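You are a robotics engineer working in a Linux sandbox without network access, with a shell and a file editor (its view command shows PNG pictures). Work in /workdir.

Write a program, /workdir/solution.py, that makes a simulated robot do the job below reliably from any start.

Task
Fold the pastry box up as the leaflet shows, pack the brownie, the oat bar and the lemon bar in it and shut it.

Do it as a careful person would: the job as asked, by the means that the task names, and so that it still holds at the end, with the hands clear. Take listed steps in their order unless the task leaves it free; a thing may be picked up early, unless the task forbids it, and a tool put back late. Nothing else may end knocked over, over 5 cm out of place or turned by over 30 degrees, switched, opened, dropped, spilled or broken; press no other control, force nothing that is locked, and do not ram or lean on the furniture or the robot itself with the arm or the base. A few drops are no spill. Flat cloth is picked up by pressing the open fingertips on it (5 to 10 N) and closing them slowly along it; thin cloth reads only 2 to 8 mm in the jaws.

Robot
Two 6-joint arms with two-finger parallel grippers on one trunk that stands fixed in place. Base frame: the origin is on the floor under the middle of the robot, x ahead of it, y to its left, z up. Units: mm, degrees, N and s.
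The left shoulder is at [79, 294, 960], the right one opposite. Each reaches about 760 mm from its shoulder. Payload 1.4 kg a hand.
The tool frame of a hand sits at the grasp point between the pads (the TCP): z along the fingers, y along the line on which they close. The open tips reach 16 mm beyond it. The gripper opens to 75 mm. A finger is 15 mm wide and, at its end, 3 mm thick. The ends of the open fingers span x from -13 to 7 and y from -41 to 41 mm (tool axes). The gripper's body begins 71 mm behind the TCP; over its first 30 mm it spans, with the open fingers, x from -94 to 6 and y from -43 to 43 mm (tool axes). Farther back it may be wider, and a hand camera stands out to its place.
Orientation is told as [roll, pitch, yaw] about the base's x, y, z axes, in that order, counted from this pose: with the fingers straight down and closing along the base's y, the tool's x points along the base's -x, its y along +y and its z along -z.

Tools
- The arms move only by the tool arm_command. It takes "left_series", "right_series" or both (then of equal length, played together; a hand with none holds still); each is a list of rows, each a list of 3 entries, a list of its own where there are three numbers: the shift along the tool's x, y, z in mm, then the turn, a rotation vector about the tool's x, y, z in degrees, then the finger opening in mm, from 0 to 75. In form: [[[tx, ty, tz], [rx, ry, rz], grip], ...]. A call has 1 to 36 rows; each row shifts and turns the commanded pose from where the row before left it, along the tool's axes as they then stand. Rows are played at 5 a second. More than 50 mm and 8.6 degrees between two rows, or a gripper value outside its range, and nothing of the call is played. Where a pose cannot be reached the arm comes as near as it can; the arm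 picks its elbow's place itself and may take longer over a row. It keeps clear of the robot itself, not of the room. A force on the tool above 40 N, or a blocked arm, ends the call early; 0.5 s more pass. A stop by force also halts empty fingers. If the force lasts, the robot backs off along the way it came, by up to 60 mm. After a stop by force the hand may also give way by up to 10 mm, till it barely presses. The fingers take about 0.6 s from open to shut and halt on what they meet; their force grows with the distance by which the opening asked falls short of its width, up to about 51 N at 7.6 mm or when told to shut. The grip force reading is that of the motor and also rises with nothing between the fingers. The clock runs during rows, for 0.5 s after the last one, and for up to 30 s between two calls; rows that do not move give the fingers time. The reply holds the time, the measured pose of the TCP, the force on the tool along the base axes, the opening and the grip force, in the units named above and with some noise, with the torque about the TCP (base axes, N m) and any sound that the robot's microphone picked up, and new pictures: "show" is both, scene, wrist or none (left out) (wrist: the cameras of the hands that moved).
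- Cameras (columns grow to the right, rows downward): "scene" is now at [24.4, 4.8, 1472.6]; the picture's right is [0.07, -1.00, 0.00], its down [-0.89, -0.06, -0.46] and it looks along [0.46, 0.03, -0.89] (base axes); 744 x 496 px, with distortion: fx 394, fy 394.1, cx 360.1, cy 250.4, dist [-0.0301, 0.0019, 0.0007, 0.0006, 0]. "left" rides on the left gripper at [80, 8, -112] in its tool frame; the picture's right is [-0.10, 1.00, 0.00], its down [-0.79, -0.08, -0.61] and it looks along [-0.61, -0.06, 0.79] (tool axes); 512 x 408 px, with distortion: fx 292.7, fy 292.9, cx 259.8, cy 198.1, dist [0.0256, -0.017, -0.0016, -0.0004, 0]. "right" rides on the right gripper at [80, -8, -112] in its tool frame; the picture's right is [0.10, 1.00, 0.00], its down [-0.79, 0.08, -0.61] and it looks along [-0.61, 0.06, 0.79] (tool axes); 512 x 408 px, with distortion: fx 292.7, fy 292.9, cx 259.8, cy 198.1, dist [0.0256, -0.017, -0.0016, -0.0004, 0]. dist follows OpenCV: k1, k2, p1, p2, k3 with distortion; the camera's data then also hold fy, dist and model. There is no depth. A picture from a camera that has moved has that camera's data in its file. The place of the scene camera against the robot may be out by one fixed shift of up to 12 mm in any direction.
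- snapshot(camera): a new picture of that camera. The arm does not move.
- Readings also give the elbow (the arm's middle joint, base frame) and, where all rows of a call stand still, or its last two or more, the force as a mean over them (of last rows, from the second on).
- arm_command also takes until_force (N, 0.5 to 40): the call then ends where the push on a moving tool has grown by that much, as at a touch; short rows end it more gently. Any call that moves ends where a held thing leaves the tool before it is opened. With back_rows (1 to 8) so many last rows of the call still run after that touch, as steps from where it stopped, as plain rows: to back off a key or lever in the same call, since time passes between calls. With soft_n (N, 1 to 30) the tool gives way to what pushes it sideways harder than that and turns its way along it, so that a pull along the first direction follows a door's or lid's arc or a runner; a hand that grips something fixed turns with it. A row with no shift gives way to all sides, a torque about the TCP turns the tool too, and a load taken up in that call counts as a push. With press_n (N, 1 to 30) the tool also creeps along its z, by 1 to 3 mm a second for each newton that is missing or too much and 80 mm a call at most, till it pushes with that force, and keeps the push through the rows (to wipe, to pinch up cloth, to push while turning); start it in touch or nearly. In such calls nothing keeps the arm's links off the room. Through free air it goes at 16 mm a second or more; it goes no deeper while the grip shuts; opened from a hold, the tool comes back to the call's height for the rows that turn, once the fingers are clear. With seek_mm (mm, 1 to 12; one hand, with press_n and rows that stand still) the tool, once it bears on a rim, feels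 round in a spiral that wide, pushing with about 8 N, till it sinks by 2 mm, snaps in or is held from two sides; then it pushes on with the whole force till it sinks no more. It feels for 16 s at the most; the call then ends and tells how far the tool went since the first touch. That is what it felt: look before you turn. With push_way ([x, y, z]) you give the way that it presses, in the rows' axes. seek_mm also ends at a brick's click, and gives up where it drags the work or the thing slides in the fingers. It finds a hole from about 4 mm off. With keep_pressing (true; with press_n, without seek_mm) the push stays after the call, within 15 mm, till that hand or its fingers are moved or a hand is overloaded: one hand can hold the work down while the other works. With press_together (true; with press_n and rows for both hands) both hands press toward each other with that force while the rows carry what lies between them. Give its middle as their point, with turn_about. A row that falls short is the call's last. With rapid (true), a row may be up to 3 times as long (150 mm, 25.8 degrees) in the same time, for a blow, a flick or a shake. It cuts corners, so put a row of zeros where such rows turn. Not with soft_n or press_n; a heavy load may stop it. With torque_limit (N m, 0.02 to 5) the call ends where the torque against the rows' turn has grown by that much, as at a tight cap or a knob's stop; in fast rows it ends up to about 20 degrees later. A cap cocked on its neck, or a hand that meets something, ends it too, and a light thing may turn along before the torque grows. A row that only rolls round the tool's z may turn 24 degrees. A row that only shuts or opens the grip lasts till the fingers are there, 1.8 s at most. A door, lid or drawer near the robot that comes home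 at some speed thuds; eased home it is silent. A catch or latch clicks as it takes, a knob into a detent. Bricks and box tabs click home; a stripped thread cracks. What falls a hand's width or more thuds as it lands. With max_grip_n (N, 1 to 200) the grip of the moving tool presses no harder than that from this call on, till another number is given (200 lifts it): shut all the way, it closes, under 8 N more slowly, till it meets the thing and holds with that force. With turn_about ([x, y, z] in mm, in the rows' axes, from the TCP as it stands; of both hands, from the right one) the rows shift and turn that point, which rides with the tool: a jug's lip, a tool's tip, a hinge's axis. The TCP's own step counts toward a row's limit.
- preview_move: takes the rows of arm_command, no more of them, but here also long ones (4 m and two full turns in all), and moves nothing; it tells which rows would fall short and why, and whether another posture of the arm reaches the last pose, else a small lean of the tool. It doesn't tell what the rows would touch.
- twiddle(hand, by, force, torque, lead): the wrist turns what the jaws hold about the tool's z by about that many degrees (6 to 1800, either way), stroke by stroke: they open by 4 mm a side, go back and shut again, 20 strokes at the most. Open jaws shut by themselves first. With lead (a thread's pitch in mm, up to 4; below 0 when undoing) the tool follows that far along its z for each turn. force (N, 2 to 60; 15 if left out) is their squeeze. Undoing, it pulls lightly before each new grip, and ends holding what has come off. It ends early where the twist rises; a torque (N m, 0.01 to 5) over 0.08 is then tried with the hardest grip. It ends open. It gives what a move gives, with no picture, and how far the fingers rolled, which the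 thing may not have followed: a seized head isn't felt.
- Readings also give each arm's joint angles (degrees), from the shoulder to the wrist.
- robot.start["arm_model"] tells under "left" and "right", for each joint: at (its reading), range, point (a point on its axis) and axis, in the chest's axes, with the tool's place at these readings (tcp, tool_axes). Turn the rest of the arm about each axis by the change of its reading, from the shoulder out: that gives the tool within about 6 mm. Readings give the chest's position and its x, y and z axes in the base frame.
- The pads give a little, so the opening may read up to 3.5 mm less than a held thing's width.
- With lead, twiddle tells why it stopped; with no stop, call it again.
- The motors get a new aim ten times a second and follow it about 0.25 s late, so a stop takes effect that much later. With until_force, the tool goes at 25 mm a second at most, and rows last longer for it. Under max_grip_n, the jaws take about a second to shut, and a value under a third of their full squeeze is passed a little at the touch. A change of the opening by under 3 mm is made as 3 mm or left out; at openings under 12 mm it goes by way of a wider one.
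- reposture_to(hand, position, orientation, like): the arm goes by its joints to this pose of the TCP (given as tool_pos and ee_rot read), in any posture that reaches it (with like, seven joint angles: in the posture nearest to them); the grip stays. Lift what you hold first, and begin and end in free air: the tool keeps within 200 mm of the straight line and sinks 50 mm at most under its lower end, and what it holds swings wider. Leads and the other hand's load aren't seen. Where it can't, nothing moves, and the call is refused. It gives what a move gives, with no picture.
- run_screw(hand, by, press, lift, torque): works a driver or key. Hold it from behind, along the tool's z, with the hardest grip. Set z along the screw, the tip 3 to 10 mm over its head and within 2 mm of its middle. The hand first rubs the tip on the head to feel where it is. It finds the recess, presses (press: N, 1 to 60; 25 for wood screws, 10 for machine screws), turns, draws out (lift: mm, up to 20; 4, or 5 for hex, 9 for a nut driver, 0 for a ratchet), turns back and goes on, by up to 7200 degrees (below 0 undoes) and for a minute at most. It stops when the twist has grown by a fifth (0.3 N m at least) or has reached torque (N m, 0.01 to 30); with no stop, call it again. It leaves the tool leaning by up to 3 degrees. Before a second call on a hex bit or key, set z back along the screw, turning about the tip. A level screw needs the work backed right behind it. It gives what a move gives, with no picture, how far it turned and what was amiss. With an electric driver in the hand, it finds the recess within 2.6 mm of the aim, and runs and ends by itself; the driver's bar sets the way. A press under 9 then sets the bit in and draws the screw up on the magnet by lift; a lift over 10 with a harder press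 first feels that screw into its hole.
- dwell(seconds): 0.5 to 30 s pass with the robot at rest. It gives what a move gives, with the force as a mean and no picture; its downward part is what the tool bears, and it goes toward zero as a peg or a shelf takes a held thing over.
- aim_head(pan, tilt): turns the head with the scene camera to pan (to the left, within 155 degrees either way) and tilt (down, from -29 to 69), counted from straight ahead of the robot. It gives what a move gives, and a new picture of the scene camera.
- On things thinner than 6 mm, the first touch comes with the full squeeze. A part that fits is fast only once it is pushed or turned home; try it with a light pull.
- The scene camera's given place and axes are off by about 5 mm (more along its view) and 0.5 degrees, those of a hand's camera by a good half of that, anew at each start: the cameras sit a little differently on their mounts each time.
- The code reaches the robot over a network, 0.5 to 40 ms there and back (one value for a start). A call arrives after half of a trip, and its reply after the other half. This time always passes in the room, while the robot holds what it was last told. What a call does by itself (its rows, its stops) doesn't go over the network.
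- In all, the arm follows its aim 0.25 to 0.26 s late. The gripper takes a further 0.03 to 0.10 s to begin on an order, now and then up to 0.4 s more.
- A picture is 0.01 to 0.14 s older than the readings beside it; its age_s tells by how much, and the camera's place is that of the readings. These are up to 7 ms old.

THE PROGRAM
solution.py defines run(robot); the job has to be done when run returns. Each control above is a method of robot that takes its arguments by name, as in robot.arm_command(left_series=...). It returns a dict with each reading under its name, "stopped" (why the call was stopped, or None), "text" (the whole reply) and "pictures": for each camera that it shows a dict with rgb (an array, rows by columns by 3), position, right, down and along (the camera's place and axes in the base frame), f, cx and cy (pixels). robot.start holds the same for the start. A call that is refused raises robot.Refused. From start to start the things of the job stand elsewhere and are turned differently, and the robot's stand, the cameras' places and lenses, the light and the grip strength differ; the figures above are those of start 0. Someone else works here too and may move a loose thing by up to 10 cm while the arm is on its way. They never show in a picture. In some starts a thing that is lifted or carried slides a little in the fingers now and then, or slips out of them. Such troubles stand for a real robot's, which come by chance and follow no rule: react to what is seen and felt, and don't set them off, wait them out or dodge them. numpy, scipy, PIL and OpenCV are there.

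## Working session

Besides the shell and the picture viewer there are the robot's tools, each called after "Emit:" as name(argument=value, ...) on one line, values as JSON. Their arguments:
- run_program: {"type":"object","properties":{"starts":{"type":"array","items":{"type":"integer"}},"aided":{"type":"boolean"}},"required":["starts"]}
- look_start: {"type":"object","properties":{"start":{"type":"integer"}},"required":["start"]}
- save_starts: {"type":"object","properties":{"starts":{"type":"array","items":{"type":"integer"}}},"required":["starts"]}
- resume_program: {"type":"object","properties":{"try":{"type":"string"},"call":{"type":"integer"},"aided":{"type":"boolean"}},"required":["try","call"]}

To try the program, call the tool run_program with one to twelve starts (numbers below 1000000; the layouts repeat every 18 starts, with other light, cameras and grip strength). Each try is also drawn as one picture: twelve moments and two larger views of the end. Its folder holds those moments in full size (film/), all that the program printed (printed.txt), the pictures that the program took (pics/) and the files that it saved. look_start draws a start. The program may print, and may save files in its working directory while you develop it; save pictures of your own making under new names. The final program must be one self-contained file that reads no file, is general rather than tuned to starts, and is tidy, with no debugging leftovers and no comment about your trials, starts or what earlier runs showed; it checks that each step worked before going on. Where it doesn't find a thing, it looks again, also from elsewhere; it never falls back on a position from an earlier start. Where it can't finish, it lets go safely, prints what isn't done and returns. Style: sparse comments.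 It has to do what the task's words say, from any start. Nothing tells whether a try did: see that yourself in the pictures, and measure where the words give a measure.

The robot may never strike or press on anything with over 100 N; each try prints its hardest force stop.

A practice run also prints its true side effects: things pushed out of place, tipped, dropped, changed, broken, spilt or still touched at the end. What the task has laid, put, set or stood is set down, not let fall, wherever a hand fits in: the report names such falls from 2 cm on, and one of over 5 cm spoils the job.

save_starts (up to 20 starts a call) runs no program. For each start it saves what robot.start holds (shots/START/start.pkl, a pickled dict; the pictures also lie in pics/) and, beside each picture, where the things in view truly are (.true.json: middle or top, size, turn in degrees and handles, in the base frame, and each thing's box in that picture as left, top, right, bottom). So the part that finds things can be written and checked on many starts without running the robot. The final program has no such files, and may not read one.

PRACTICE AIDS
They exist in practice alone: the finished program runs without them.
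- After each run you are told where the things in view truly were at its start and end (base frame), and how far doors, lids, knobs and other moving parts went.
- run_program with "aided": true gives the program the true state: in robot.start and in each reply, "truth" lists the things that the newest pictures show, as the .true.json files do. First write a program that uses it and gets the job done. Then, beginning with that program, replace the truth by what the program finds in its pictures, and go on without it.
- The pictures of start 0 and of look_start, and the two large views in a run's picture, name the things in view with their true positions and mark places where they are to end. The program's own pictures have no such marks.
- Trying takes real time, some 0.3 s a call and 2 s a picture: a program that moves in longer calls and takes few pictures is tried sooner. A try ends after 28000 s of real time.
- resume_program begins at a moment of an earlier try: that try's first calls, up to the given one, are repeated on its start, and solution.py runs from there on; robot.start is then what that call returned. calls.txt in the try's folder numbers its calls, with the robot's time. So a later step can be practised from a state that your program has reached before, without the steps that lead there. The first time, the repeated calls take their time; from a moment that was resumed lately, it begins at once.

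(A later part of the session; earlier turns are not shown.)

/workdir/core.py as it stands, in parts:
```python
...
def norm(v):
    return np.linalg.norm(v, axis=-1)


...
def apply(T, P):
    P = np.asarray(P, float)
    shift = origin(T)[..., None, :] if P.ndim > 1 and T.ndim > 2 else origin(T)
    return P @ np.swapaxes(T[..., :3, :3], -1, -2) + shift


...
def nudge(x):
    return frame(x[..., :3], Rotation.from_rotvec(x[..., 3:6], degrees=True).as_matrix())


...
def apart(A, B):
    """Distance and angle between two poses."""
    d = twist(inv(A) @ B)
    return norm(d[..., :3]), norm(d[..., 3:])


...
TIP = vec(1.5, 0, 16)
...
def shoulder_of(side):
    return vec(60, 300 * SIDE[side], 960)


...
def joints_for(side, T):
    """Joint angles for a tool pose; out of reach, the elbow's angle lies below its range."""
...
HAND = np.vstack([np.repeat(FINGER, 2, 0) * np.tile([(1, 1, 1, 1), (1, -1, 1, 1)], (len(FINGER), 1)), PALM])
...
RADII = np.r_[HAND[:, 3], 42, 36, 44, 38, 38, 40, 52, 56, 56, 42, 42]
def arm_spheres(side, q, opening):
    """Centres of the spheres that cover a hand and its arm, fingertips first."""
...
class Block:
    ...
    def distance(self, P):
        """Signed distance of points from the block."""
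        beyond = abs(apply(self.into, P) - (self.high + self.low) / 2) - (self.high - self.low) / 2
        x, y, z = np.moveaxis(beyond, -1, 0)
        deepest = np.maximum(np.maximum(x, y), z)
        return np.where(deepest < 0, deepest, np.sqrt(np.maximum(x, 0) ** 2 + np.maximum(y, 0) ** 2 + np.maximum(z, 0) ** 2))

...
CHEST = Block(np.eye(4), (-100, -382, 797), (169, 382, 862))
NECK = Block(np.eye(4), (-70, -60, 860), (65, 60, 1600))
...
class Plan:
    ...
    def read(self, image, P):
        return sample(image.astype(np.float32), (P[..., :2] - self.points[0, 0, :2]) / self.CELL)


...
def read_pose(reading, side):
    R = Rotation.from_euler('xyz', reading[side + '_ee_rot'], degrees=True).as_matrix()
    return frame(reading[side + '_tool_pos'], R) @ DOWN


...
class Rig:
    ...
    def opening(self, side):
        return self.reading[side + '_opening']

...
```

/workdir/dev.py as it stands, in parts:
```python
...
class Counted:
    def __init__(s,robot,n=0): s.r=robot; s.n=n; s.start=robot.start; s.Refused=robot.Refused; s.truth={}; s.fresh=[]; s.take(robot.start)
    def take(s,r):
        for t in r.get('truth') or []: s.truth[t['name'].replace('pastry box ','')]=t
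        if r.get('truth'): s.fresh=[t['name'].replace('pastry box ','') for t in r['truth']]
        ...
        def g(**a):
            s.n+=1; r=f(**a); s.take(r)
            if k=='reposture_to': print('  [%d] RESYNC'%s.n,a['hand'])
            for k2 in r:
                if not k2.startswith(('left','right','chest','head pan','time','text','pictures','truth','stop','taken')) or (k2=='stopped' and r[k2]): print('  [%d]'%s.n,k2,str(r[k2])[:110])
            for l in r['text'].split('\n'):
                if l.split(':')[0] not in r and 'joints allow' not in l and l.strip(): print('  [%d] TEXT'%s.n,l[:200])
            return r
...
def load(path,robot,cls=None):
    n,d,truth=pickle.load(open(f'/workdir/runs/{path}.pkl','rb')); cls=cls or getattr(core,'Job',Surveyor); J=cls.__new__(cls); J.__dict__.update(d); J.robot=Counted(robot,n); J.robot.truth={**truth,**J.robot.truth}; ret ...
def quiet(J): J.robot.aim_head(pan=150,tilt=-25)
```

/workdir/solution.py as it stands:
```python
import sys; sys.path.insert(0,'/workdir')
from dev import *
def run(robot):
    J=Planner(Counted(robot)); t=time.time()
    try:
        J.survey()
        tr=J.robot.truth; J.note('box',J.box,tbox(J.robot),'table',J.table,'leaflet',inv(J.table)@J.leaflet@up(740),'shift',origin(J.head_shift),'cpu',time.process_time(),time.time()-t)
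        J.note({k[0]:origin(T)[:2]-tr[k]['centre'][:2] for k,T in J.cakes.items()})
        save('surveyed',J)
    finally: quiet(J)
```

Emit:
run_program(starts=[15,2,12], aided=true)

```text
start 15: the program ran to its end; ended at 75 s after 30 calls; force stops 1, the hardest at 48 N; side effects: none; picture: runs/076_start15/film.png
truly, at the start (base frame, mm): pastry box middle [379.0, -87.0, 741.0], turned 9.0 degrees; brownie middle [605.0, -350.0, 752.0], turned 143.0 degrees; pastry box inside top [378.0, -85.0, 743.0], turned 9.0 degrees; oat bar middle [507.0, -350.0, 751.0], turned 73.0 degrees; lemon bar middle [574.0, -503.0, 750.0], turned -17.0 degrees; pastry box left back ear middle [242.0, 17.0, 741.0], turned to 0.0 degrees (shut 90.0, open 0.0); pastry box back wall middle [360.0, 36.0, 741.0], turned to -0.0 degrees (shut 90.0, open 0.0); pastry box left side middle [261.0, -104.0, 741.0], turned to -0.0 degrees (shut 90.0, open 0.0); pastry box left lid wing middle [234.0, 141.0, 741.0], turned to 0.0 degrees (shut 90.0, open 0.0); pastry box lid middle [342.0, 154.0, 741.0], turned to 0.0 degrees (shut 90.0, open 0.0); pastry box right back ear middle [478.0, 53.0, 741.0], turned to 0.0 degrees (shut 90.0, open 0.0); pastry box inner wall middle [406.0, -270.0, 741.0], turned to -0.0 degrees (shut 90.0, open 0.0); pastry box left front ear middle [279.0, -226.0, 741.0], turned to -0.0 degrees (shut 90.0, open 0.0); pastry box right side middle [496.0, -69.0, 741.0], turned to 0.0 degrees (shut 90.0, open 0.0); pastry box wall top middle [402.0, -240.0, 741.0], turned to -0.0 degrees (shut 90.0, open 0.0); pastry box front wall middle [397.0, -209.0, 741.0], turned to -0.0 degrees (shut 90.0, open 0.0)
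truly, at the end (base frame, mm): pastry box middle [379.0, -87.0, 741.0], turned 9.0 degrees; brownie middle [605.0, -350.0, 752.0], turned 143.0 degrees; pastry box inside top [378.0, -85.0, 743.0], turned 9.0 degrees; oat bar middle [507.0, -350.0, 751.0], turned 73.0 degrees; pastry box right side middle [496.0, -69.0, 741.0], turned to 0.0 degrees (shut 90.0, open 0.0); pastry box back wall middle [360.0, 36.0, 741.0], turned to -0.0 degrees (shut 90.0, open 0.0); pastry box left side middle [261.0, -104.0, 741.0], turned to -0.0 degrees (shut 90.0, open 0.0); pastry box front wall middle [397.0, -209.0, 741.0], turned to -0.0 degrees (shut 90.0, open 0.0); pastry box right back ear middle [478.0, 53.0, 741.0], turned to 0.0 degrees (shut 90.0, open 0.0); pastry box wall top middle [402.0, -240.0, 741.0], turned to -0.0 degrees (shut 90.0, open 0.0); pastry box left back ear middle [242.0, 17.0, 741.0], turned to 0.0 degrees (shut 90.0, open 0.0); pastry box right front ear middle [515.0, -190.0, 741.0], turned to -0.0 degrees (shut 90.0, open 0.0); pastry box left front ear middle [279.0, -226.0, 741.0], turned to -0.0 degrees (shut 90.0, open 0.0); pastry box inner wall middle [406.0, -270.0, 741.0], turned to -0.0 degrees (shut 90.0, open 0.0); pastry box lid middle [342.0, 154.0, 741.0], turned to 0.0 degrees (shut 90.0, open 0.0); pastry box right lid wing middle [449.0, 174.0, 741.0], turned to 0.0 degrees (shut 90.0, open 0.0)
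truly, parts that move: pastry box left back ear turns from 90 (shut) to 0 (open) degrees: 0 at the start, 0 to 0 on the way, 0 at the end; pastry box back wall turns from 90 (shut) to 0 (open) degrees: -0 at the start, -0 to -0 on the way, -0 at the end; pastry box left side turns from 90 (shut) to 0 (open) degrees: -0 at the start, -0 to -0 on the way, -0 at the end; pastry box left lid wing turns from 90 (shut) to 0 (open) degrees: 0 at the start, 0 to 0 on the way, 0 at the end; pastry box lid turns from 90 (shut) to 0 (open) degrees: 0 at the start, 0 to 0 on the way, 0 at the end; pastry box right back ear turns from 90 (shut) to 0 (open) degrees: 0 at the start, 0 to 0 on the way, 0 at the end; pastry box inner wall turns from 90 (shut) to 0 (open) degrees: -0 at the start, -0 to -0 on the way, -0 at the end; pastry box left front ear turns from 90 (shut) to 0 (open) degrees: -0 at the start, -0 to -0 on the way, -0 at the end
[16] observe (383.2 -84.6 0 y8.5) 272/389 err [ 4.2  2.4 -0.5]
[16] calibrated left 4 3 0.5 [-0.1  0.1 -0.6  1.7 -0.8 -0.7  0.  -0.   0.   0.  10.8  3.7 -1.4 -0.1 -0.2  0.9 -0.1 -1.8 -0.1  0.3  0.2]
  [23] RESYNC right
  [23] stopped stopped (right hand): the force on the tool passed its limit at 48 N (the readings are from after the stop); t
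  [26] RESYNC right
[28] observe (383.2 -84.5 0 y8.5) 231/346 err [ 4.2  2.5 -0.5]
[28] calibrated right 4 4 0.7 [-0.1 -0.5 -0.   0.9 -0.9 -2.7  0.  -0.  -0.   0.  10.1  0.3  0.8 -0.2  0.2 -1.1  0.3  4.8 -0.   0.  -0.3]
[29] box (372.7 -86.5 0 y8.5) (379.0 -87.0 0 y9.0) table (244.6 -63.7 0 y-89.9) leaflet (11.6 429.7 0 y10.3) shift [-10.4  -2.    0. ] cpu 20.4 67.1
[29] {b=[-7.2 -1.2] o=[-5.  -2.4] l=[-1.7 -5.2]}
CHECKPOINT surveyed call 29

start 2: the program crashed; ended at 34 s after 12 calls; force stops 0; side effects: none; picture: runs/076_start2/film.png
truly, at the start (base frame, mm): pastry box middle [286.0, 210.0, 741.0], turned 75.0 degrees; brownie middle [563.0, -30.0, 752.0], turned 125.0 degrees; pastry box inside top [285.0, 210.0, 743.0], turned 75.0 degrees; oat bar middle [406.0, -30.0, 751.0], turned 30.0 degrees; lemon bar middle [585.0, 156.0, 750.0], turned 17.0 degrees; pastry box left side middle [256.0, 94.0, 741.0], turned to 0.0 degrees (shut 90.0, open 0.0); pastry box left front ear middle [375.0, 64.0, 741.0], turned to -0.0 degrees (shut 90.0, open 0.0); pastry box front wall middle [407.0, 179.0, 741.0], turned to -0.0 degrees (shut 90.0, open 0.0); pastry box back wall middle [166.0, 241.0, 741.0], turned to -0.0 degrees (shut 90.0, open 0.0); pastry box right side middle [316.0, 325.0, 741.0], turned to -0.0 degrees (shut 90.0, open 0.0); pastry box wall top middle [436.0, 171.0, 741.0], turned to -0.0 degrees (shut 90.0, open 0.0); pastry box inner wall middle [466.0, 163.0, 741.0], turned to -0.0 degrees (shut 90.0, open 0.0); pastry box right front ear middle [435.0, 294.0, 741.0], turned to -0.0 degrees (shut 90.0, open 0.0); pastry box right back ear middle [198.0, 356.0, 741.0], turned to 0.0 degrees (shut 90.0, open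 0.0); box leaflet middle [433.0, 561.0, 873.0], turned -34.0 degrees
truly, at the end (base frame, mm): pastry box middle [286.0, 210.0, 741.0], turned 75.0 degrees; brownie middle [563.0, -30.0, 752.0], turned 125.0 degrees; pastry box inside top [285.0, 210.0, 743.0], turned 75.0 degrees; oat bar middle [406.0, -30.0, 751.0], turned 30.0 degrees; pastry box right side middle [316.0, 325.0, 741.0], turned to -0.0 degrees (shut 90.0, open 0.0); pastry box back wall middle [166.0, 241.0, 741.0], turned to -0.0 degrees (shut 90.0, open 0.0); pastry box right back ear middle [198.0, 356.0, 741.0], turned to 0.0 degrees (shut 90.0, open 0.0); pastry box left side middle [256.0, 94.0, 741.0], turned to 0.0 degrees (shut 90.0, open 0.0); pastry box front wall middle [407.0, 179.0, 741.0], turned to -0.0 degrees (shut 90.0, open 0.0); pastry box right front ear middle [435.0, 294.0, 741.0], turned to -0.0 degrees (shut 90.0, open 0.0); pastry box left back ear middle [138.0, 125.0, 741.0], turned to 0.0 degrees (shut 90.0, open 0.0); pastry box wall top middle [436.0, 171.0, 741.0], turned to -0.0 degrees (shut 90.0, open 0.0); pastry box left front ear middle [375.0, 64.0, 741.0], turned to -0.0 degrees (shut 90.0, open 0.0); pastry box inner wall middle [466.0, 163.0, 741.0], turned to -0.0 degrees (shut 90.0, open 0.0); box leaflet middle [433.0, 561.0, 873.0], turned -34.0 degrees
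truly, parts that move: pastry box left side turns from 90 (shut) to 0 (open) degrees: 0 at the start, 0 to 0 on the way, 0 at the end; pastry box left front ear turns from 90 (shut) to 0 (open) degrees: -0 at the start, -0 to -0 on the way, -0 at the end; pastry box front wall turns from 90 (shut) to 0 (open) degrees: -0 at the start, -0 to -0 on the way, -0 at the end; pastry box back wall turns from 90 (shut) to 0 (open) degrees: -0 at the start, -0 to -0 on the way, -0 at the end; pastry box right side turns from 90 (shut) to 0 (open) degrees: -0 at the start, -0 to -0 on the way, -0 at the end; pastry box wall top turns from 90 (shut) to 0 (open) degrees: -0 at the start, -0 to -0 on the way, -0 at the end; pastry box inner wall turns from 90 (shut) to 0 (open) degrees: -0 at the start, -0 to -0 on the way, -0 at the end; pastry box right front ear turns from 90 (shut) to 0 (open) degrees: -0 at the start, -0 to -0 on the way, -0 at the end
Traceback (most recent call last):
  File "/workdir/core.py", line 953, in settle
    self.reading = self.robot.reposture_to(hand=side, position=list(origin(command)), orientation=list(orientation),
                   ~~~~~~~~~~~~~~~~~~~~~~~^^^^^^^^^^^^^^^^^^^^^^^^^^^^^^^^^^^^^^^^^^^^^^^^^^^^^^^^^^^^^^^^^^^^^^^^^^
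  File "/workdir/dev.py", line 15, in g
    s.n+=1; r=f(**a); s.take(r)
              ~^^^^^
Refused: it found no way there; nothing moved

During handling of the above exception, another exception occurred:

Traceback (most recent call last):
  File "solution.py", line 6, in run
    J.survey()
    ~~~~~~~~^^
  File "/workdir/core.py", line 1202, in survey
    self.calibrate(4, 0)
    ~~~~~~~~~~~~~~^^^^^^
  File "/workdir/core.py", line 1304, in calibrate
    misfit = self.take_shots(side, count + attempt)
  File "/workdir/core.py", line 1322, in take_shots
    self.fly(side, pose, 75 * (i % 2))
    ~~~~~~~~^^^^^^^^^^^^^^^^^^^^^^^^^^
  File "/workdir/core.py", line 1096, in fly
    self.settle(side)
    ~~~~~~~~~~~^^^^^^
  File "/workdir/core.py", line 957, in settle
    raise Failed(f'the {side} hand is held back: {refusal}')
core.Failed: the left hand is held back: it found no way there; nothing moved

start 12: the program crashed; ended at 38 s after 13 calls; force stops 0; side effects: none; picture: runs/076_start12/film.png
truly, at the start (base frame, mm): pastry box middle [380.0, 215.0, 741.0], turned 58.0 degrees; brownie middle [596.0, -153.0, 752.0], turned 87.0 degrees; pastry box inside top [379.0, 215.0, 743.0], turned 58.0 degrees; oat bar middle [560.0, -27.0, 751.0], turned -100.0 degrees; lemon bar middle [710.0, -9.0, 750.0], turned 127.0 degrees; pastry box left side middle [317.0, 113.0, 741.0], turned to 0.0 degrees (shut 90.0, open 0.0); pastry box back wall middle [275.0, 280.0, 741.0], turned to -0.0 degrees (shut 90.0, open 0.0); pastry box left back ear middle [213.0, 178.0, 741.0], turned to 0.0 degrees (shut 90.0, open 0.0); pastry box right side middle [443.0, 316.0, 741.0], turned to 0.0 degrees (shut 90.0, open 0.0); pastry box front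 wall middle [486.0, 149.0, 741.0], turned to -0.0 degrees (shut 90.0, open 0.0); pastry box right back ear middle [339.0, 380.0, 741.0], turned to 0.0 degrees (shut 90.0, open 0.0); pastry box left front ear middle [421.0, 49.0, 741.0], turned to -0.0 degrees (shut 90.0, open 0.0); pastry box wall top middle [512.0, 132.0, 741.0], turned to -0.0 degrees (shut 90.0, open 0.0); pastry box right front ear middle [547.0, 251.0, 741.0], turned to -0.0 degrees (shut 90.0, open 0.0); pastry box lid middle [174.0, 343.0, 741.0], turned to 0.0 degrees (shut 90.0, open 0.0); pastry box inner wall middle [538.0, 116.0, 741.0], turned to -0.0 degrees (shut 90.0, open 0.0)
truly, at the end (base frame, mm): pastry box middle [380.0, 215.0, 741.0], turned 58.0 degrees; brownie middle [596.0, -153.0, 752.0], turned 87.0 degrees; pastry box inside top [379.0, 215.0, 743.0], turned 58.0 degrees; oat bar middle [560.0, -27.0, 751.0], turned -100.0 degrees; lemon bar middle [710.0, -9.0, 750.0], turned 127.0 degrees; pastry box back wall middle [275.0, 280.0, 741.0], turned to -0.0 degrees (shut 90.0, open 0.0); pastry box lid middle [174.0, 343.0, 741.0], turned to 0.0 degrees (shut 90.0, open 0.0); pastry box left back ear middle [213.0, 178.0, 741.0], turned to 0.0 degrees (shut 90.0, open 0.0); pastry box right back ear middle [339.0, 380.0, 741.0], turned to 0.0 degrees (shut 90.0, open 0.0); pastry box right lid wing middle [228.0, 438.0, 741.0], turned to 0.0 degrees (shut 90.0, open 0.0); pastry box left side middle [317.0, 113.0, 741.0], turned to 0.0 degrees (shut 90.0, open 0.0); pastry box right side middle [443.0, 316.0, 741.0], turned to 0.0 degrees (shut 90.0, open 0.0); pastry box front wall middle [486.0, 149.0, 741.0], turned to -0.0 degrees (shut 90.0, open 0.0); pastry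 box left front ear middle [421.0, 49.0, 741.0], turned to -0.0 degrees (shut 90.0, open 0.0); pastry box right front ear middle [547.0, 251.0, 741.0], turned to -0.0 degrees (shut 90.0, open 0.0); box leaflet middle [581.0, 394.0, 873.0], turned -48.0 degrees
truly, parts that move: pastry box left side turns from 90 (shut) to 0 (open) degrees: 0 at the start, 0 to 0 on the way, 0 at the end; pastry box back wall turns from 90 (shut) to 0 (open) degrees: -0 at the start, -0 to -0 on the way, -0 at the end; pastry box left back ear turns from 90 (shut) to 0 (open) degrees: 0 at the start, 0 to 0 on the way, 0 at the end; pastry box right side turns from 90 (shut) to 0 (open) degrees: 0 at the start, 0 to 0 on the way, 0 at the end; pastry box front wall turns from 90 (shut) to 0 (open) degrees: -0 at the start, -0 to -0 on the way, -0 at the end; pastry box right back ear turns from 90 (shut) to 0 (open) degrees: 0 at the start, 0 to 0 on the way, 0 at the end; pastry box left front ear turns from 90 (shut) to 0 (open) degrees: -0 at the start, -0 to -0 on the way, -0 at the end; pastry box wall top turns from 90 (shut) to 0 (open) degrees: -0 at the start, -0 to -0 on the way, -0 at the end
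Traceback (most recent call last):
  File "/workdir/core.py", line 953, in settle
    self.reading = self.robot.reposture_to(hand=side, position=list(origin(command)), orientation=list(orientation),
                   ~~~~~~~~~~~~~~~~~~~~~~~^^^^^^^^^^^^^^^^^^^^^^^^^^^^^^^^^^^^^^^^^^^^^^^^^^^^^^^^^^^^^^^^^^^^^^^^^^
  File "/workdir/dev.py", line 15, in g
    s.n+=1; r=f(**a); s.take(r)
              ~^^^^^
Refused: it found no way there; nothing moved

During handling of the above exception, another exception occurred:

Traceback (most recent call last):
  File "solution.py", line 6, in run
    J.survey()
    ~~~~~~~~^^
  File "/workdir/core.py", line 1202, in survey
    self.calibrate(4, 0)
    ~~~~~~~~~~~~~~^^^^^^
  File "/workdir/core.py", line 1304, in calibrate
    misfit = self.take_shots(side, count + attempt)
  File "/workdir/core.py", line 1322, in take_shots
    self.fly(side, pose, 75 * (i % 2))
    ~~~~~~~~^^^^^^^^^^^^^^^^^^^^^^^^^^
  File "/workdir/core.py", line 1096, in fly
    self.settle(side)
    ~~~~~~~~~~~^^^^^^
  File "/workdir/core.py", line 957, in settle
    raise Failed(f'the {side} hand is held back: {refusal}')
core.Failed: the left hand is held back: it found no way there; nothing moved
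```

```bash
cd /workdir && cut -c1-260 runs/076_start15/calls.txt | sed -n 17,28p; cut -c1-260 runs/076_start2/calls.txt | tail -6; cut -c1-260 runs/076_start12/calls.txt | tail -5; ls runs/076_start15
```

```text
17 44.8 s arm_command
18 49.3 s arm_command
19 49.3 s snapshot
20 55.2 s arm_command
21 55.2 s snapshot
22 57.2 s arm_command
23 58.4 s reposture_to
24 58.4 s snapshot
25 66.0 s arm_command
26 67.0 s reposture_to
27 67.0 s snapshot
28 67.3 s snapshot
6 23.4 s arm_command
7 23.5 s snapshot
8 28.5 s arm_command
9 28.5 s snapshot
10 31.4 s arm_command
11 34.2 s aim_head
8 23.3 s snapshot
9 29.9 s arm_command
10 29.9 s snapshot
11 35.1 s arm_command
12 37.9 s aim_head
calls.txt
film
film.png
obs_0016.pkl
obs_0028.pkl
pics
printed.txt
solution.py
surveyed.pkl
```

View /workdir/runs/076_start15/film.png

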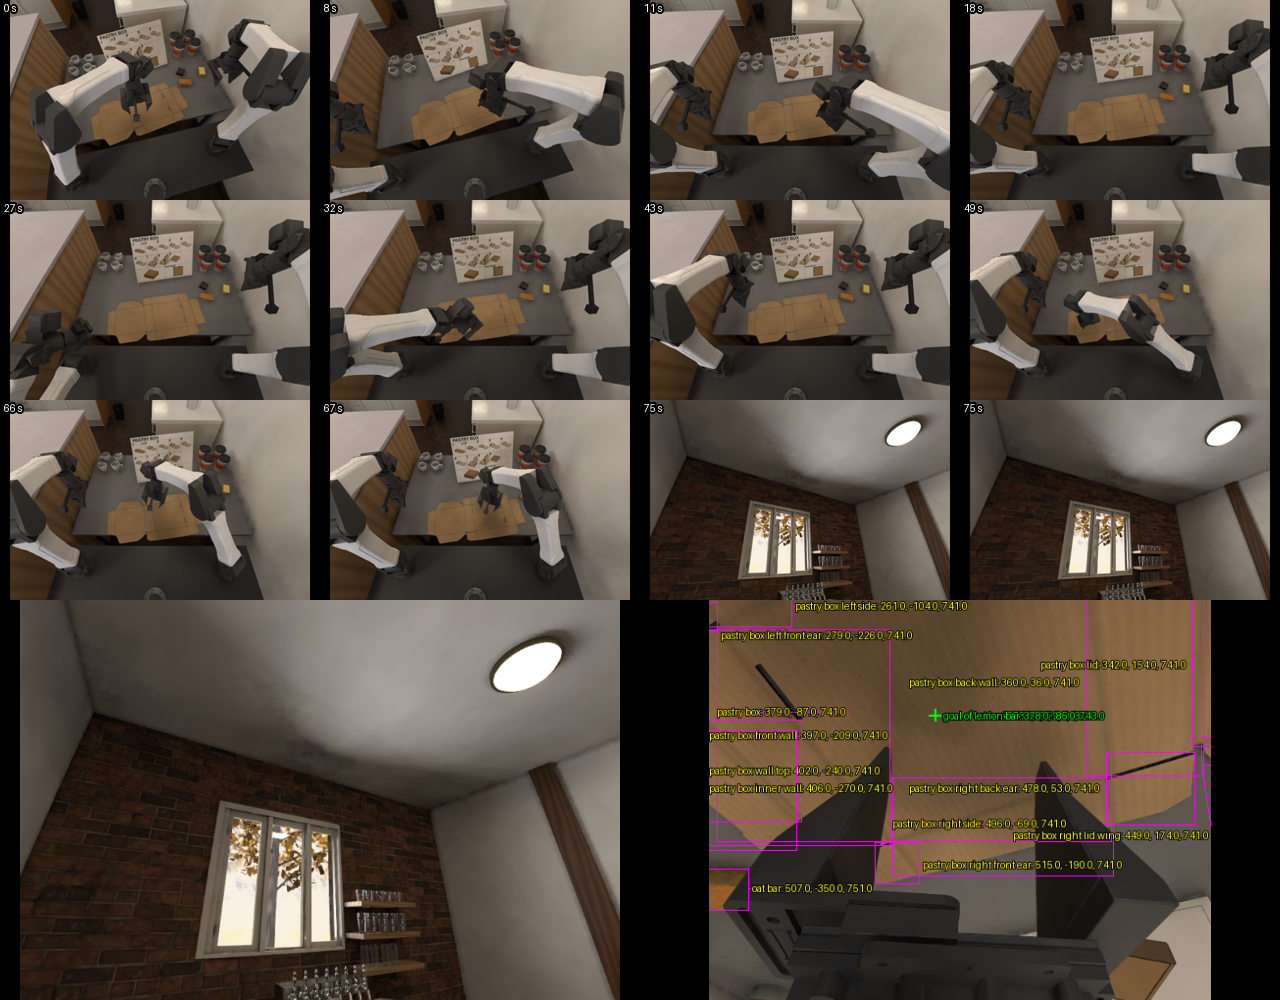

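```bash
cd /workdir && python3 - <<'E'
s=open('dev.py').read()
s=s.replace('''            s.n+=1; r=f(**a); s.take(r)
''','''            s.n+=1
            try: r=f(**a)
            except s.Refused as e: print('  [%d] REFUSED'%s.n,k,e); s.n-=1; raise
            s.take(r)
            J=s.job; pickle.dump((s.n,k,a,{x:v for x,v in r.items() if x not in ('pictures','text','truth')},J and {x:h.command for x,h in J.hands.items()}),s.log); s.log.flush()
''').replace("s.fresh=[]; s.take","s.fresh=[]; s.job=None; s.log=open('log.pkl','wb'); s.take")
s=s.replace("def quiet(J): J.robot.aim_head(pan=150,tilt=-25)","""def quiet(J): J.robot.aim_head(pan=150,tilt=-25)
def begin(robot,cls=None):
    J=(cls or getattr(core,'Job',Planner))(Counted(robot)); J.robot.job=J; return J
def calls(path):
    f=open('/workdir/runs/'+path+'/log.pkl','rb'); out=[]
    while True:
        try: out.append(pickle.load(f))
        except EOFError: return out
_settle=Rig.settle
def settle(s,side):
    c=s.hands[side].command; d,a=apart(c,read_pose(s.reading,side))
    if d>4.5 or a>1.8:
        q=joints_for(side,c); S=arm_spheres(side,q,s.opening(side)); g=CHEST.distance(S[:-3])-RADII[:-3]
        print('  [%d] HELD'%s.robot.n,side,'%.1f %.1f'%(d,a),'q',q,'dq',np.delete(s.reading[side+'_joint angles'],2)-q,'tip',apply(c,TIP),'chest',g.argmin(),g.min().round(),'F',s.reading[side+'_ft_force'])
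    _settle(s,side)
Rig.settle=settle""").replace("J.robot.truth={**truth,**J.robot.truth}; return J","J.robot.truth={**truth,**J.robot.truth}; J.robot.job=J; return J")
open('dev.py','w').write(s)
E
sed -i 's/J=Planner(Counted(robot))/J=begin(robot)/' solution.py; cat > t6.py <<'E'
from dev import *
n,d,tr=pickle.load(open('runs/076_start15/surveyed.pkl','rb'))
h=d['hands']['right']
for r,_,_ in h.shots:
    q=joints_for('right',r); S=arm_spheres('right',q,30); g=CHEST.distance(S[:-3])-RADII[:-3]; print(q,apply(r,TIP),g.argmin(),g.min())
E
python3 t6.py
```

```text
[ 62.5  57.2  56.   66.2  89.7 -49.8] [304.2  96.1 805.3] 20 68.59467408215535
[ 43.8 -14.7 143.1  19.7  97.6 -21.6] [ 290.2 -136.1  873.6] 35 72.9290157358301
[ 83.4 -61.2 137.1  65.1 111.4  30.7] [ 120.6 -165.9  984.4] 1 120.05007011908856
[30.7 40.8 86.9 51.6 90.6 52.7] [385.6 -67.2 800.3] 35 133.7225950339135
```

Emit:
run_program(starts=[15,2], aided=true)

```text
start 15: the program ran to its end; ended at 75 s after 29 calls; force stops 0; side effects: none; picture: runs/077_start15/film.png
truly, at the start (base frame, mm): pastry box middle [379.0, -87.0, 741.0], turned 9.0 degrees; brownie middle [605.0, -350.0, 752.0], turned 143.0 degrees; pastry box inside top [378.0, -85.0, 743.0], turned 9.0 degrees; oat bar middle [507.0, -350.0, 751.0], turned 73.0 degrees; lemon bar middle [574.0, -503.0, 750.0], turned -17.0 degrees; pastry box left back ear middle [242.0, 17.0, 741.0], turned to 0.0 degrees (shut 90.0, open 0.0); pastry box back wall middle [360.0, 36.0, 741.0], turned to -0.0 degrees (shut 90.0, open 0.0); pastry box left side middle [261.0, -104.0, 741.0], turned to -0.0 degrees (shut 90.0, open 0.0); pastry box left lid wing middle [234.0, 141.0, 741.0], turned to 0.0 degrees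 (shut 90.0, open 0.0); pastry box lid middle [342.0, 154.0, 741.0], turned to 0.0 degrees (shut 90.0, open 0.0); pastry box right back ear middle [478.0, 53.0, 741.0], turned to 0.0 degrees (shut 90.0, open 0.0); pastry box inner wall middle [406.0, -270.0, 741.0], turned to -0.0 degrees (shut 90.0, open 0.0); pastry box left front ear middle [279.0, -226.0, 741.0], turned to -0.0 degrees (shut 90.0, open 0.0); pastry box right side middle [496.0, -69.0, 741.0], turned to 0.0 degrees (shut 90.0, open 0.0); pastry box wall top middle [402.0, -240.0, 741.0], turned to -0.0 degrees (shut 90.0, open 0.0); pastry box front wall middle [397.0, -209.0, 741.0], turned to -0.0 degrees (shut 90.0, open 0.0)
truly, at the end (base frame, mm): pastry box middle [379.0, -87.0, 741.0], turned 9.0 degrees; brownie middle [605.0, -350.0, 752.0], turned 143.0 degrees; pastry box inside top [378.0, -85.0, 743.0], turned 9.0 degrees; oat bar middle [507.0, -350.0, 751.0], turned 73.0 degrees; pastry box right side middle [496.0, -69.0, 741.0], turned to 0.0 degrees (shut 90.0, open 0.0); pastry box back wall middle [360.0, 36.0, 741.0], turned to -0.0 degrees (shut 90.0, open 0.0); pastry box left side middle [261.0, -104.0, 741.0], turned to -0.0 degrees (shut 90.0, open 0.0); pastry box front wall middle [397.0, -209.0, 741.0], turned to -0.0 degrees (shut 90.0, open 0.0); pastry box right back ear middle [478.0, 53.0, 741.0], turned to 0.0 degrees (shut 90.0, open 0.0); pastry box wall top middle [402.0, -240.0, 741.0], turned to -0.0 degrees (shut 90.0, open 0.0); pastry box left back ear middle [242.0, 17.0, 741.0], turned to 0.0 degrees (shut 90.0, open 0.0); pastry box right front ear middle [515.0, -190.0, 741.0], turned to -0.0 degrees (shut 90.0, open 0.0); pastry box left front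 ear middle [279.0, -226.0, 741.0], turned to -0.0 degrees (shut 90.0, open 0.0); pastry box inner wall middle [406.0, -270.0, 741.0], turned to -0.0 degrees (shut 90.0, open 0.0); pastry box lid middle [342.0, 154.0, 741.0], turned to 0.0 degrees (shut 90.0, open 0.0); pastry box right lid wing middle [449.0, 174.0, 741.0], turned to 0.0 degrees (shut 90.0, open 0.0)
truly, parts that move: pastry box left back ear turns from 90 (shut) to 0 (open) degrees: 0 at the start, 0 to 0 on the way, 0 at the end; pastry box back wall turns from 90 (shut) to 0 (open) degrees: -0 at the start, -0 to -0 on the way, -0 at the end; pastry box left side turns from 90 (shut) to 0 (open) degrees: -0 at the start, -0 to -0 on the way, -0 at the end; pastry box left lid wing turns from 90 (shut) to 0 (open) degrees: 0 at the start, 0 to 0 on the way, 0 at the end; pastry box lid turns from 90 (shut) to 0 (open) degrees: 0 at the start, 0 to 0 on the way, 0 at the end; pastry box right back ear turns from 90 (shut) to 0 (open) degrees: 0 at the start, 0 to 0 on the way, 0 at the end; pastry box inner wall turns from 90 (shut) to 0 (open) degrees: -0 at the start, -0 to -0 on the way, -0 at the end; pastry box left front ear turns from 90 (shut) to 0 (open) degrees: -0 at the start, -0 to -0 on the way, -0 at the end
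[16] observe (383.2 -84.6 0 y8.5) 272/388 err [ 4.2  2.4 -0.5]
[16] calibrated left 4 3 0.4 [-0.2  0.1 -0.8  1.9 -1.  -0.7  0.  -0.   0.1  0.  10.3  3.8 -1.9  0.1 -0.3  0.9 -0.2 -1.7 -0.1  0.3  0.2]
  [22] HELD right 141.5 28.4 q [ 94.3 -72.1 138.3  84.4 117.6  44.2] dq [-27.4  36.2   6.2 -45.4  -1.  -46.4] tip [ 111.4 -232.8  960.8] chest 1 98.0 F [-0.2, -1.0, -0.6]
  [23] RESYNC right
[27] observe (383.1 -84.6 0 y8.5) 231/345 err [ 4.1  2.4 -0.5]
[27] calibrated right 4 4 0.5 [-0.1  1.5 -0.7  0.7 -0.5 -2.6  0.   0.1  0.  -0.   9.7  0.7  5.   0.9 -0.6 -1.  -1.1  6.  -0.6  0.  -0.3]
[28] box (373.1 -86.8 0 y8.5) (379.0 -87.0 0 y9.0) table (245.1 -63.0 0 y-90.0) leaflet (11.5 429.4 0 y10.4) shift [-10.   -2.2   0. ] cpu 20.5 66.1
[28] {b=[-6.6 -1.6] o=[-3.2 -3.6] l=[ 0.9 -7.6]}
CHECKPOINT surveyed call 28

start 2: the program crashed; ended at 45 s after 19 calls; force stops 0; side effects: none; picture: runs/077_start2/film.png
truly, at the start (base frame, mm): pastry box middle [286.0, 210.0, 741.0], turned 75.0 degrees; brownie middle [563.0, -30.0, 752.0], turned 125.0 degrees; pastry box inside top [285.0, 210.0, 743.0], turned 75.0 degrees; oat bar middle [406.0, -30.0, 751.0], turned 30.0 degrees; lemon bar middle [585.0, 156.0, 750.0], turned 17.0 degrees; pastry box left side middle [256.0, 94.0, 741.0], turned to 0.0 degrees (shut 90.0, open 0.0); pastry box left front ear middle [375.0, 64.0, 741.0], turned to -0.0 degrees (shut 90.0, open 0.0); pastry box front wall middle [407.0, 179.0, 741.0], turned to -0.0 degrees (shut 90.0, open 0.0); pastry box back wall middle [166.0, 241.0, 741.0], turned to -0.0 degrees (shut 90.0, open 0.0); pastry box right side middle [316.0, 325.0, 741.0], turned to -0.0 degrees (shut 90.0, open 0.0); pastry box wall top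 middle [436.0, 171.0, 741.0], turned to -0.0 degrees (shut 90.0, open 0.0); pastry box inner wall middle [466.0, 163.0, 741.0], turned to -0.0 degrees (shut 90.0, open 0.0); pastry box right front ear middle [435.0, 294.0, 741.0], turned to -0.0 degrees (shut 90.0, open 0.0); pastry box right back ear middle [198.0, 356.0, 741.0], turned to 0.0 degrees (shut 90.0, open 0.0); box leaflet middle [433.0, 561.0, 873.0], turned -34.0 degrees
truly, at the end (base frame, mm): pastry box middle [286.0, 210.0, 741.0], turned 75.0 degrees; brownie middle [563.0, -30.0, 752.0], turned 125.0 degrees; pastry box inside top [285.0, 210.0, 743.0], turned 75.0 degrees; oat bar middle [406.0, -30.0, 751.0], turned 30.0 degrees; lemon bar middle [585.0, 156.0, 750.0], turned 17.0 degrees; pastry box right side middle [316.0, 325.0, 741.0], turned to -0.0 degrees (shut 90.0, open 0.0); pastry box front wall middle [407.0, 179.0, 741.0], turned to -0.0 degrees (shut 90.0, open 0.0); pastry box right front ear middle [435.0, 294.0, 741.0], turned to -0.0 degrees (shut 90.0, open 0.0); pastry box wall top middle [436.0, 171.0, 741.0], turned to -0.0 degrees (shut 90.0, open 0.0); pastry box inner wall middle [466.0, 163.0, 741.0], turned to -0.0 degrees (shut 90.0, open 0.0); pastry box back wall middle [166.0, 241.0, 741.0], turned to -0.0 degrees (shut 90.0, open 0.0); pastry box right back ear middle [198.0, 356.0, 741.0], turned to 0.0 degrees (shut 90.0, open 0.0); pastry box left side middle [256.0, 94.0, 741.0], turned to 0.0 degrees (shut 90.0, open 0.0); pastry box left front ear middle [375.0, 64.0, 741.0], turned to -0.0 degrees (shut 90.0, open 0.0); box leaflet middle [433.0, 561.0, 873.0], turned -34.0 degrees; takeaway cup middle [718.0, 315.0, 796.0], turned -45.0 degrees
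truly, parts that move: pastry box left side turns from 90 (shut) to 0 (open) degrees: 0 at the start, 0 to 0 on the way, 0 at the end; pastry box left front ear turns from 90 (shut) to 0 (open) degrees: -0 at the start, -0 to -0 on the way, -0 at the end; pastry box front wall turns from 90 (shut) to 0 (open) degrees: -0 at the start, -0 to -0 on the way, -0 at the end; pastry box back wall turns from 90 (shut) to 0 (open) degrees: -0 at the start, -0 to -0 on the way, -0 at the end; pastry box right side turns from 90 (shut) to 0 (open) degrees: -0 at the start, -0 to -0 on the way, -0 at the end; pastry box wall top turns from 90 (shut) to 0 (open) degrees: -0 at the start, -0 to -0 on the way, -0 at the end; pastry box inner wall turns from 90 (shut) to 0 (open) degrees: -0 at the start, -0 to -0 on the way, -0 at the end; pastry box right front ear turns from 90 (shut) to 0 (open) degrees: -0 at the start, -0 to -0 on the way, -0 at the end
[15] observe (288.4 209.7 0 y-104.2) 123/279 err [   2.4   -0.3 -179.2]
[16] observe (288.4 209.7 0 y-104.2) 124/280 err [   2.4   -0.3 -179.2]
[17] observe (288.4 209.7 0 y-104.2) 124/280 err [   2.4   -0.3 -179.2]
[18] observe (288.3 209.7 0 y-104.2) 123/279 err [   2.3   -0.3 -179.2]
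Traceback (most recent call last):
  File "solution.py", line 6, in run
    J.survey()
    ~~~~~~~~^^
  File "/workdir/core.py", line 1202, in survey
    self.calibrate(4, 0)
    ~~~~~~~~~~~~~~^^^^^^
  File "/workdir/core.py", line 1305, in calibrate
    self.observe()
    ~~~~~~~~~~~~^^
  File "/workdir/core.py", line 1255, in observe
    raise Failed('lost sight of the box')
core.Failed: lost sight of the box
```

```bash
cd /workdir && cat > t6.py <<'E'
from dev import *
C=calls('077_start15')
for n,k,a,r,cmd in C[19:24]:
    q=np.delete(r['right_joint angles'],2) if 'right_joint angles' in r else None
    if q is None: continue
    S=arm_spheres('right',q,0); print(n,k,len(a.get('right_series',[])),q,r['right_joint angles'][2],'cam',S[len(HAND)-1],'elbow',S[-3], 'tip',S[0])
    d=norm(S[:len(HAND)+2,None]-S[None,-3:])-RADII[:len(HAND)+2,None]-RADII[-3:]; print('  own',d.min(),np.unravel_index(d.argmin(),d.shape),'col',(norm((S-shoulder_of('right'))[:len(HAND)+2,:2])-RADII[:len(HAND)+2]).min(),'neck',(NECK.distance(S[:-3])-RADII[:-3]).min())
n,k,a,r,cmd=C[21]
T=cmd['right']
for t,rr,g in a['right_series']:
    T=T@nudge(np.r_[t,rr]); q=joints_for('right',T); S=arm_spheres('right',q,0); print(q,'cam',S[len(HAND)-1],'col',(norm((S-shoulder_of('right'))[:len(HAND)+2,:2])-RADII[:len(HAND)+2]).min().round())
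E
python3 t6.py
```

```text
20 arm_command 21 [ 43.5 -14.5 142.8  20.   97.4 -21.9] 0.0 cam [ 197.5 -244.7  951.5] elbow [  26.6 -331.7 1215.6] tip [ 288.3 -137.   876.8]
  own 144.22828991955618 (np.int64(35), np.int64(2)) col 128.18899915099564 neck 127.26509186967311
22 arm_command 25 [ 66.9 -35.9 144.5  39.  116.6  -2.2] 0.0 cam [ 107.8 -249.9  987.9] elbow [   7.1 -424.  1173.9] tip [ 213.7 -144.8  931.4]
  own 80.74537794648998 (np.int64(35), np.int64(2)) col 49.257437328403256 neck 48.956891869850935
23 reposture_to 0 [ 91.1 -72.4 138.4  82.7 115.8  41.5] 0.0 cam [   1.3 -338.9 1013.1] elbow [  64.4 -531.6 1039.8] tip [ 108.5 -231.   965. ]
  own 25.904366127152628 (np.int64(35), np.int64(2)) col -29.783483480365042 neck 140.52654728533363
[ 47.4 -18.2 143.4  22.8 100.8 -18.6] cam [ 180.7 -242.1  959.2] col 114.0
[ 51.2 -21.6 143.7  25.8 104.  -15.6] cam [ 165.3 -240.9  966.6] col 101.0
[ 55.  -25.1 144.1  28.8 107.2 -12.5] cam [ 150.5 -241.2  972.9] col 88.0
[ 58.8 -28.5 144.4  31.8 110.4  -9.5] cam [ 136.4 -243.   978.3] col 75.0
[ 62.6 -31.9 144.7  34.8 113.6  -6.4] cam [ 123.2 -246.   982.6] col 63.0
[ 66.4 -35.3 145.   37.9 116.8  -3.4] cam [ 111.1 -250.2  985.9] col 51.0
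[ 69.  -36.7 142.9  42.1 116.9   2. ] cam [  97.5 -247.   993.3] col 45.0
[ 71.1 -37.5 140.2  46.5 116.3   7.8] cam [  83.2 -242.9 1002.6] col 42.0
[ 73.3 -38.4 137.5  50.9 115.7  13.7] cam [  68.7 -239.9 1012.7] col 41.0
[ 75.5 -39.2 134.9  55.3 115.1  19.5] cam [  54.2 -238.  1023.6] col 42.0
[ 77.6 -40.1 132.3  59.6 114.5  25.2] cam [  40.1 -237.2 1034.9] col 46.0
[ 80.1 -43.7 132.1  63.6 114.6  29.1] cam [  28.6 -248.5 1039.2] col 40.0
[ 82.7 -48.9 133.2  67.4 115.2  31.8] cam [  19.8 -266.3 1037.9] col 32.0
[ 85.2 -54.1 134.3  71.2 115.7  34.6] cam [  12.8 -284.  1034.9] col 30.0
[ 87.7 -58.9 135.4  74.7 116.2  37.2] cam [   7.9 -300.1 1030.7] col 18.0
[ 89.4 -62.4 136.2  77.3 116.6  39. ] cam [   5.3 -311.5 1026.8] col 4.0
[ 90.6 -64.7 136.7  79.  116.8  40.3] cam [   4.  -319.  1023.8] col -4.0
[ 91.3 -66.3 137.   80.1 117.   41.1] cam [   3.3 -324.  1021.7] col -10.0
[ 91.9 -67.5 137.3  81.  117.1  41.8] cam [   2.8 -327.7 1019.9] col -15.0
[ 92.5 -68.7 137.6  81.9 117.2  42.4] cam [   2.5 -331.3 1018.2] col -19.0
[ 93.1 -69.8 137.8  82.7 117.3  43. ] cam [   2.2 -334.7 1016.4] col -23.0
[ 93.7 -71.  138.1  83.5 117.5  43.6] cam [   2.  -338.2 1014.5] col -27.0
[ 94.3 -72.1 138.3  84.4 117.6  44.2] cam [   1.8 -341.5 1012.6] col -31.0
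[ 94.3 -72.1 138.3  84.4 117.6  44.2] cam [   1.8 -341.5 1012.6] col -31.0
[ 94.3 -72.1 138.3  84.4 117.6  44.2] cam [   1.8 -341.5 1012.6] col -31.0
```

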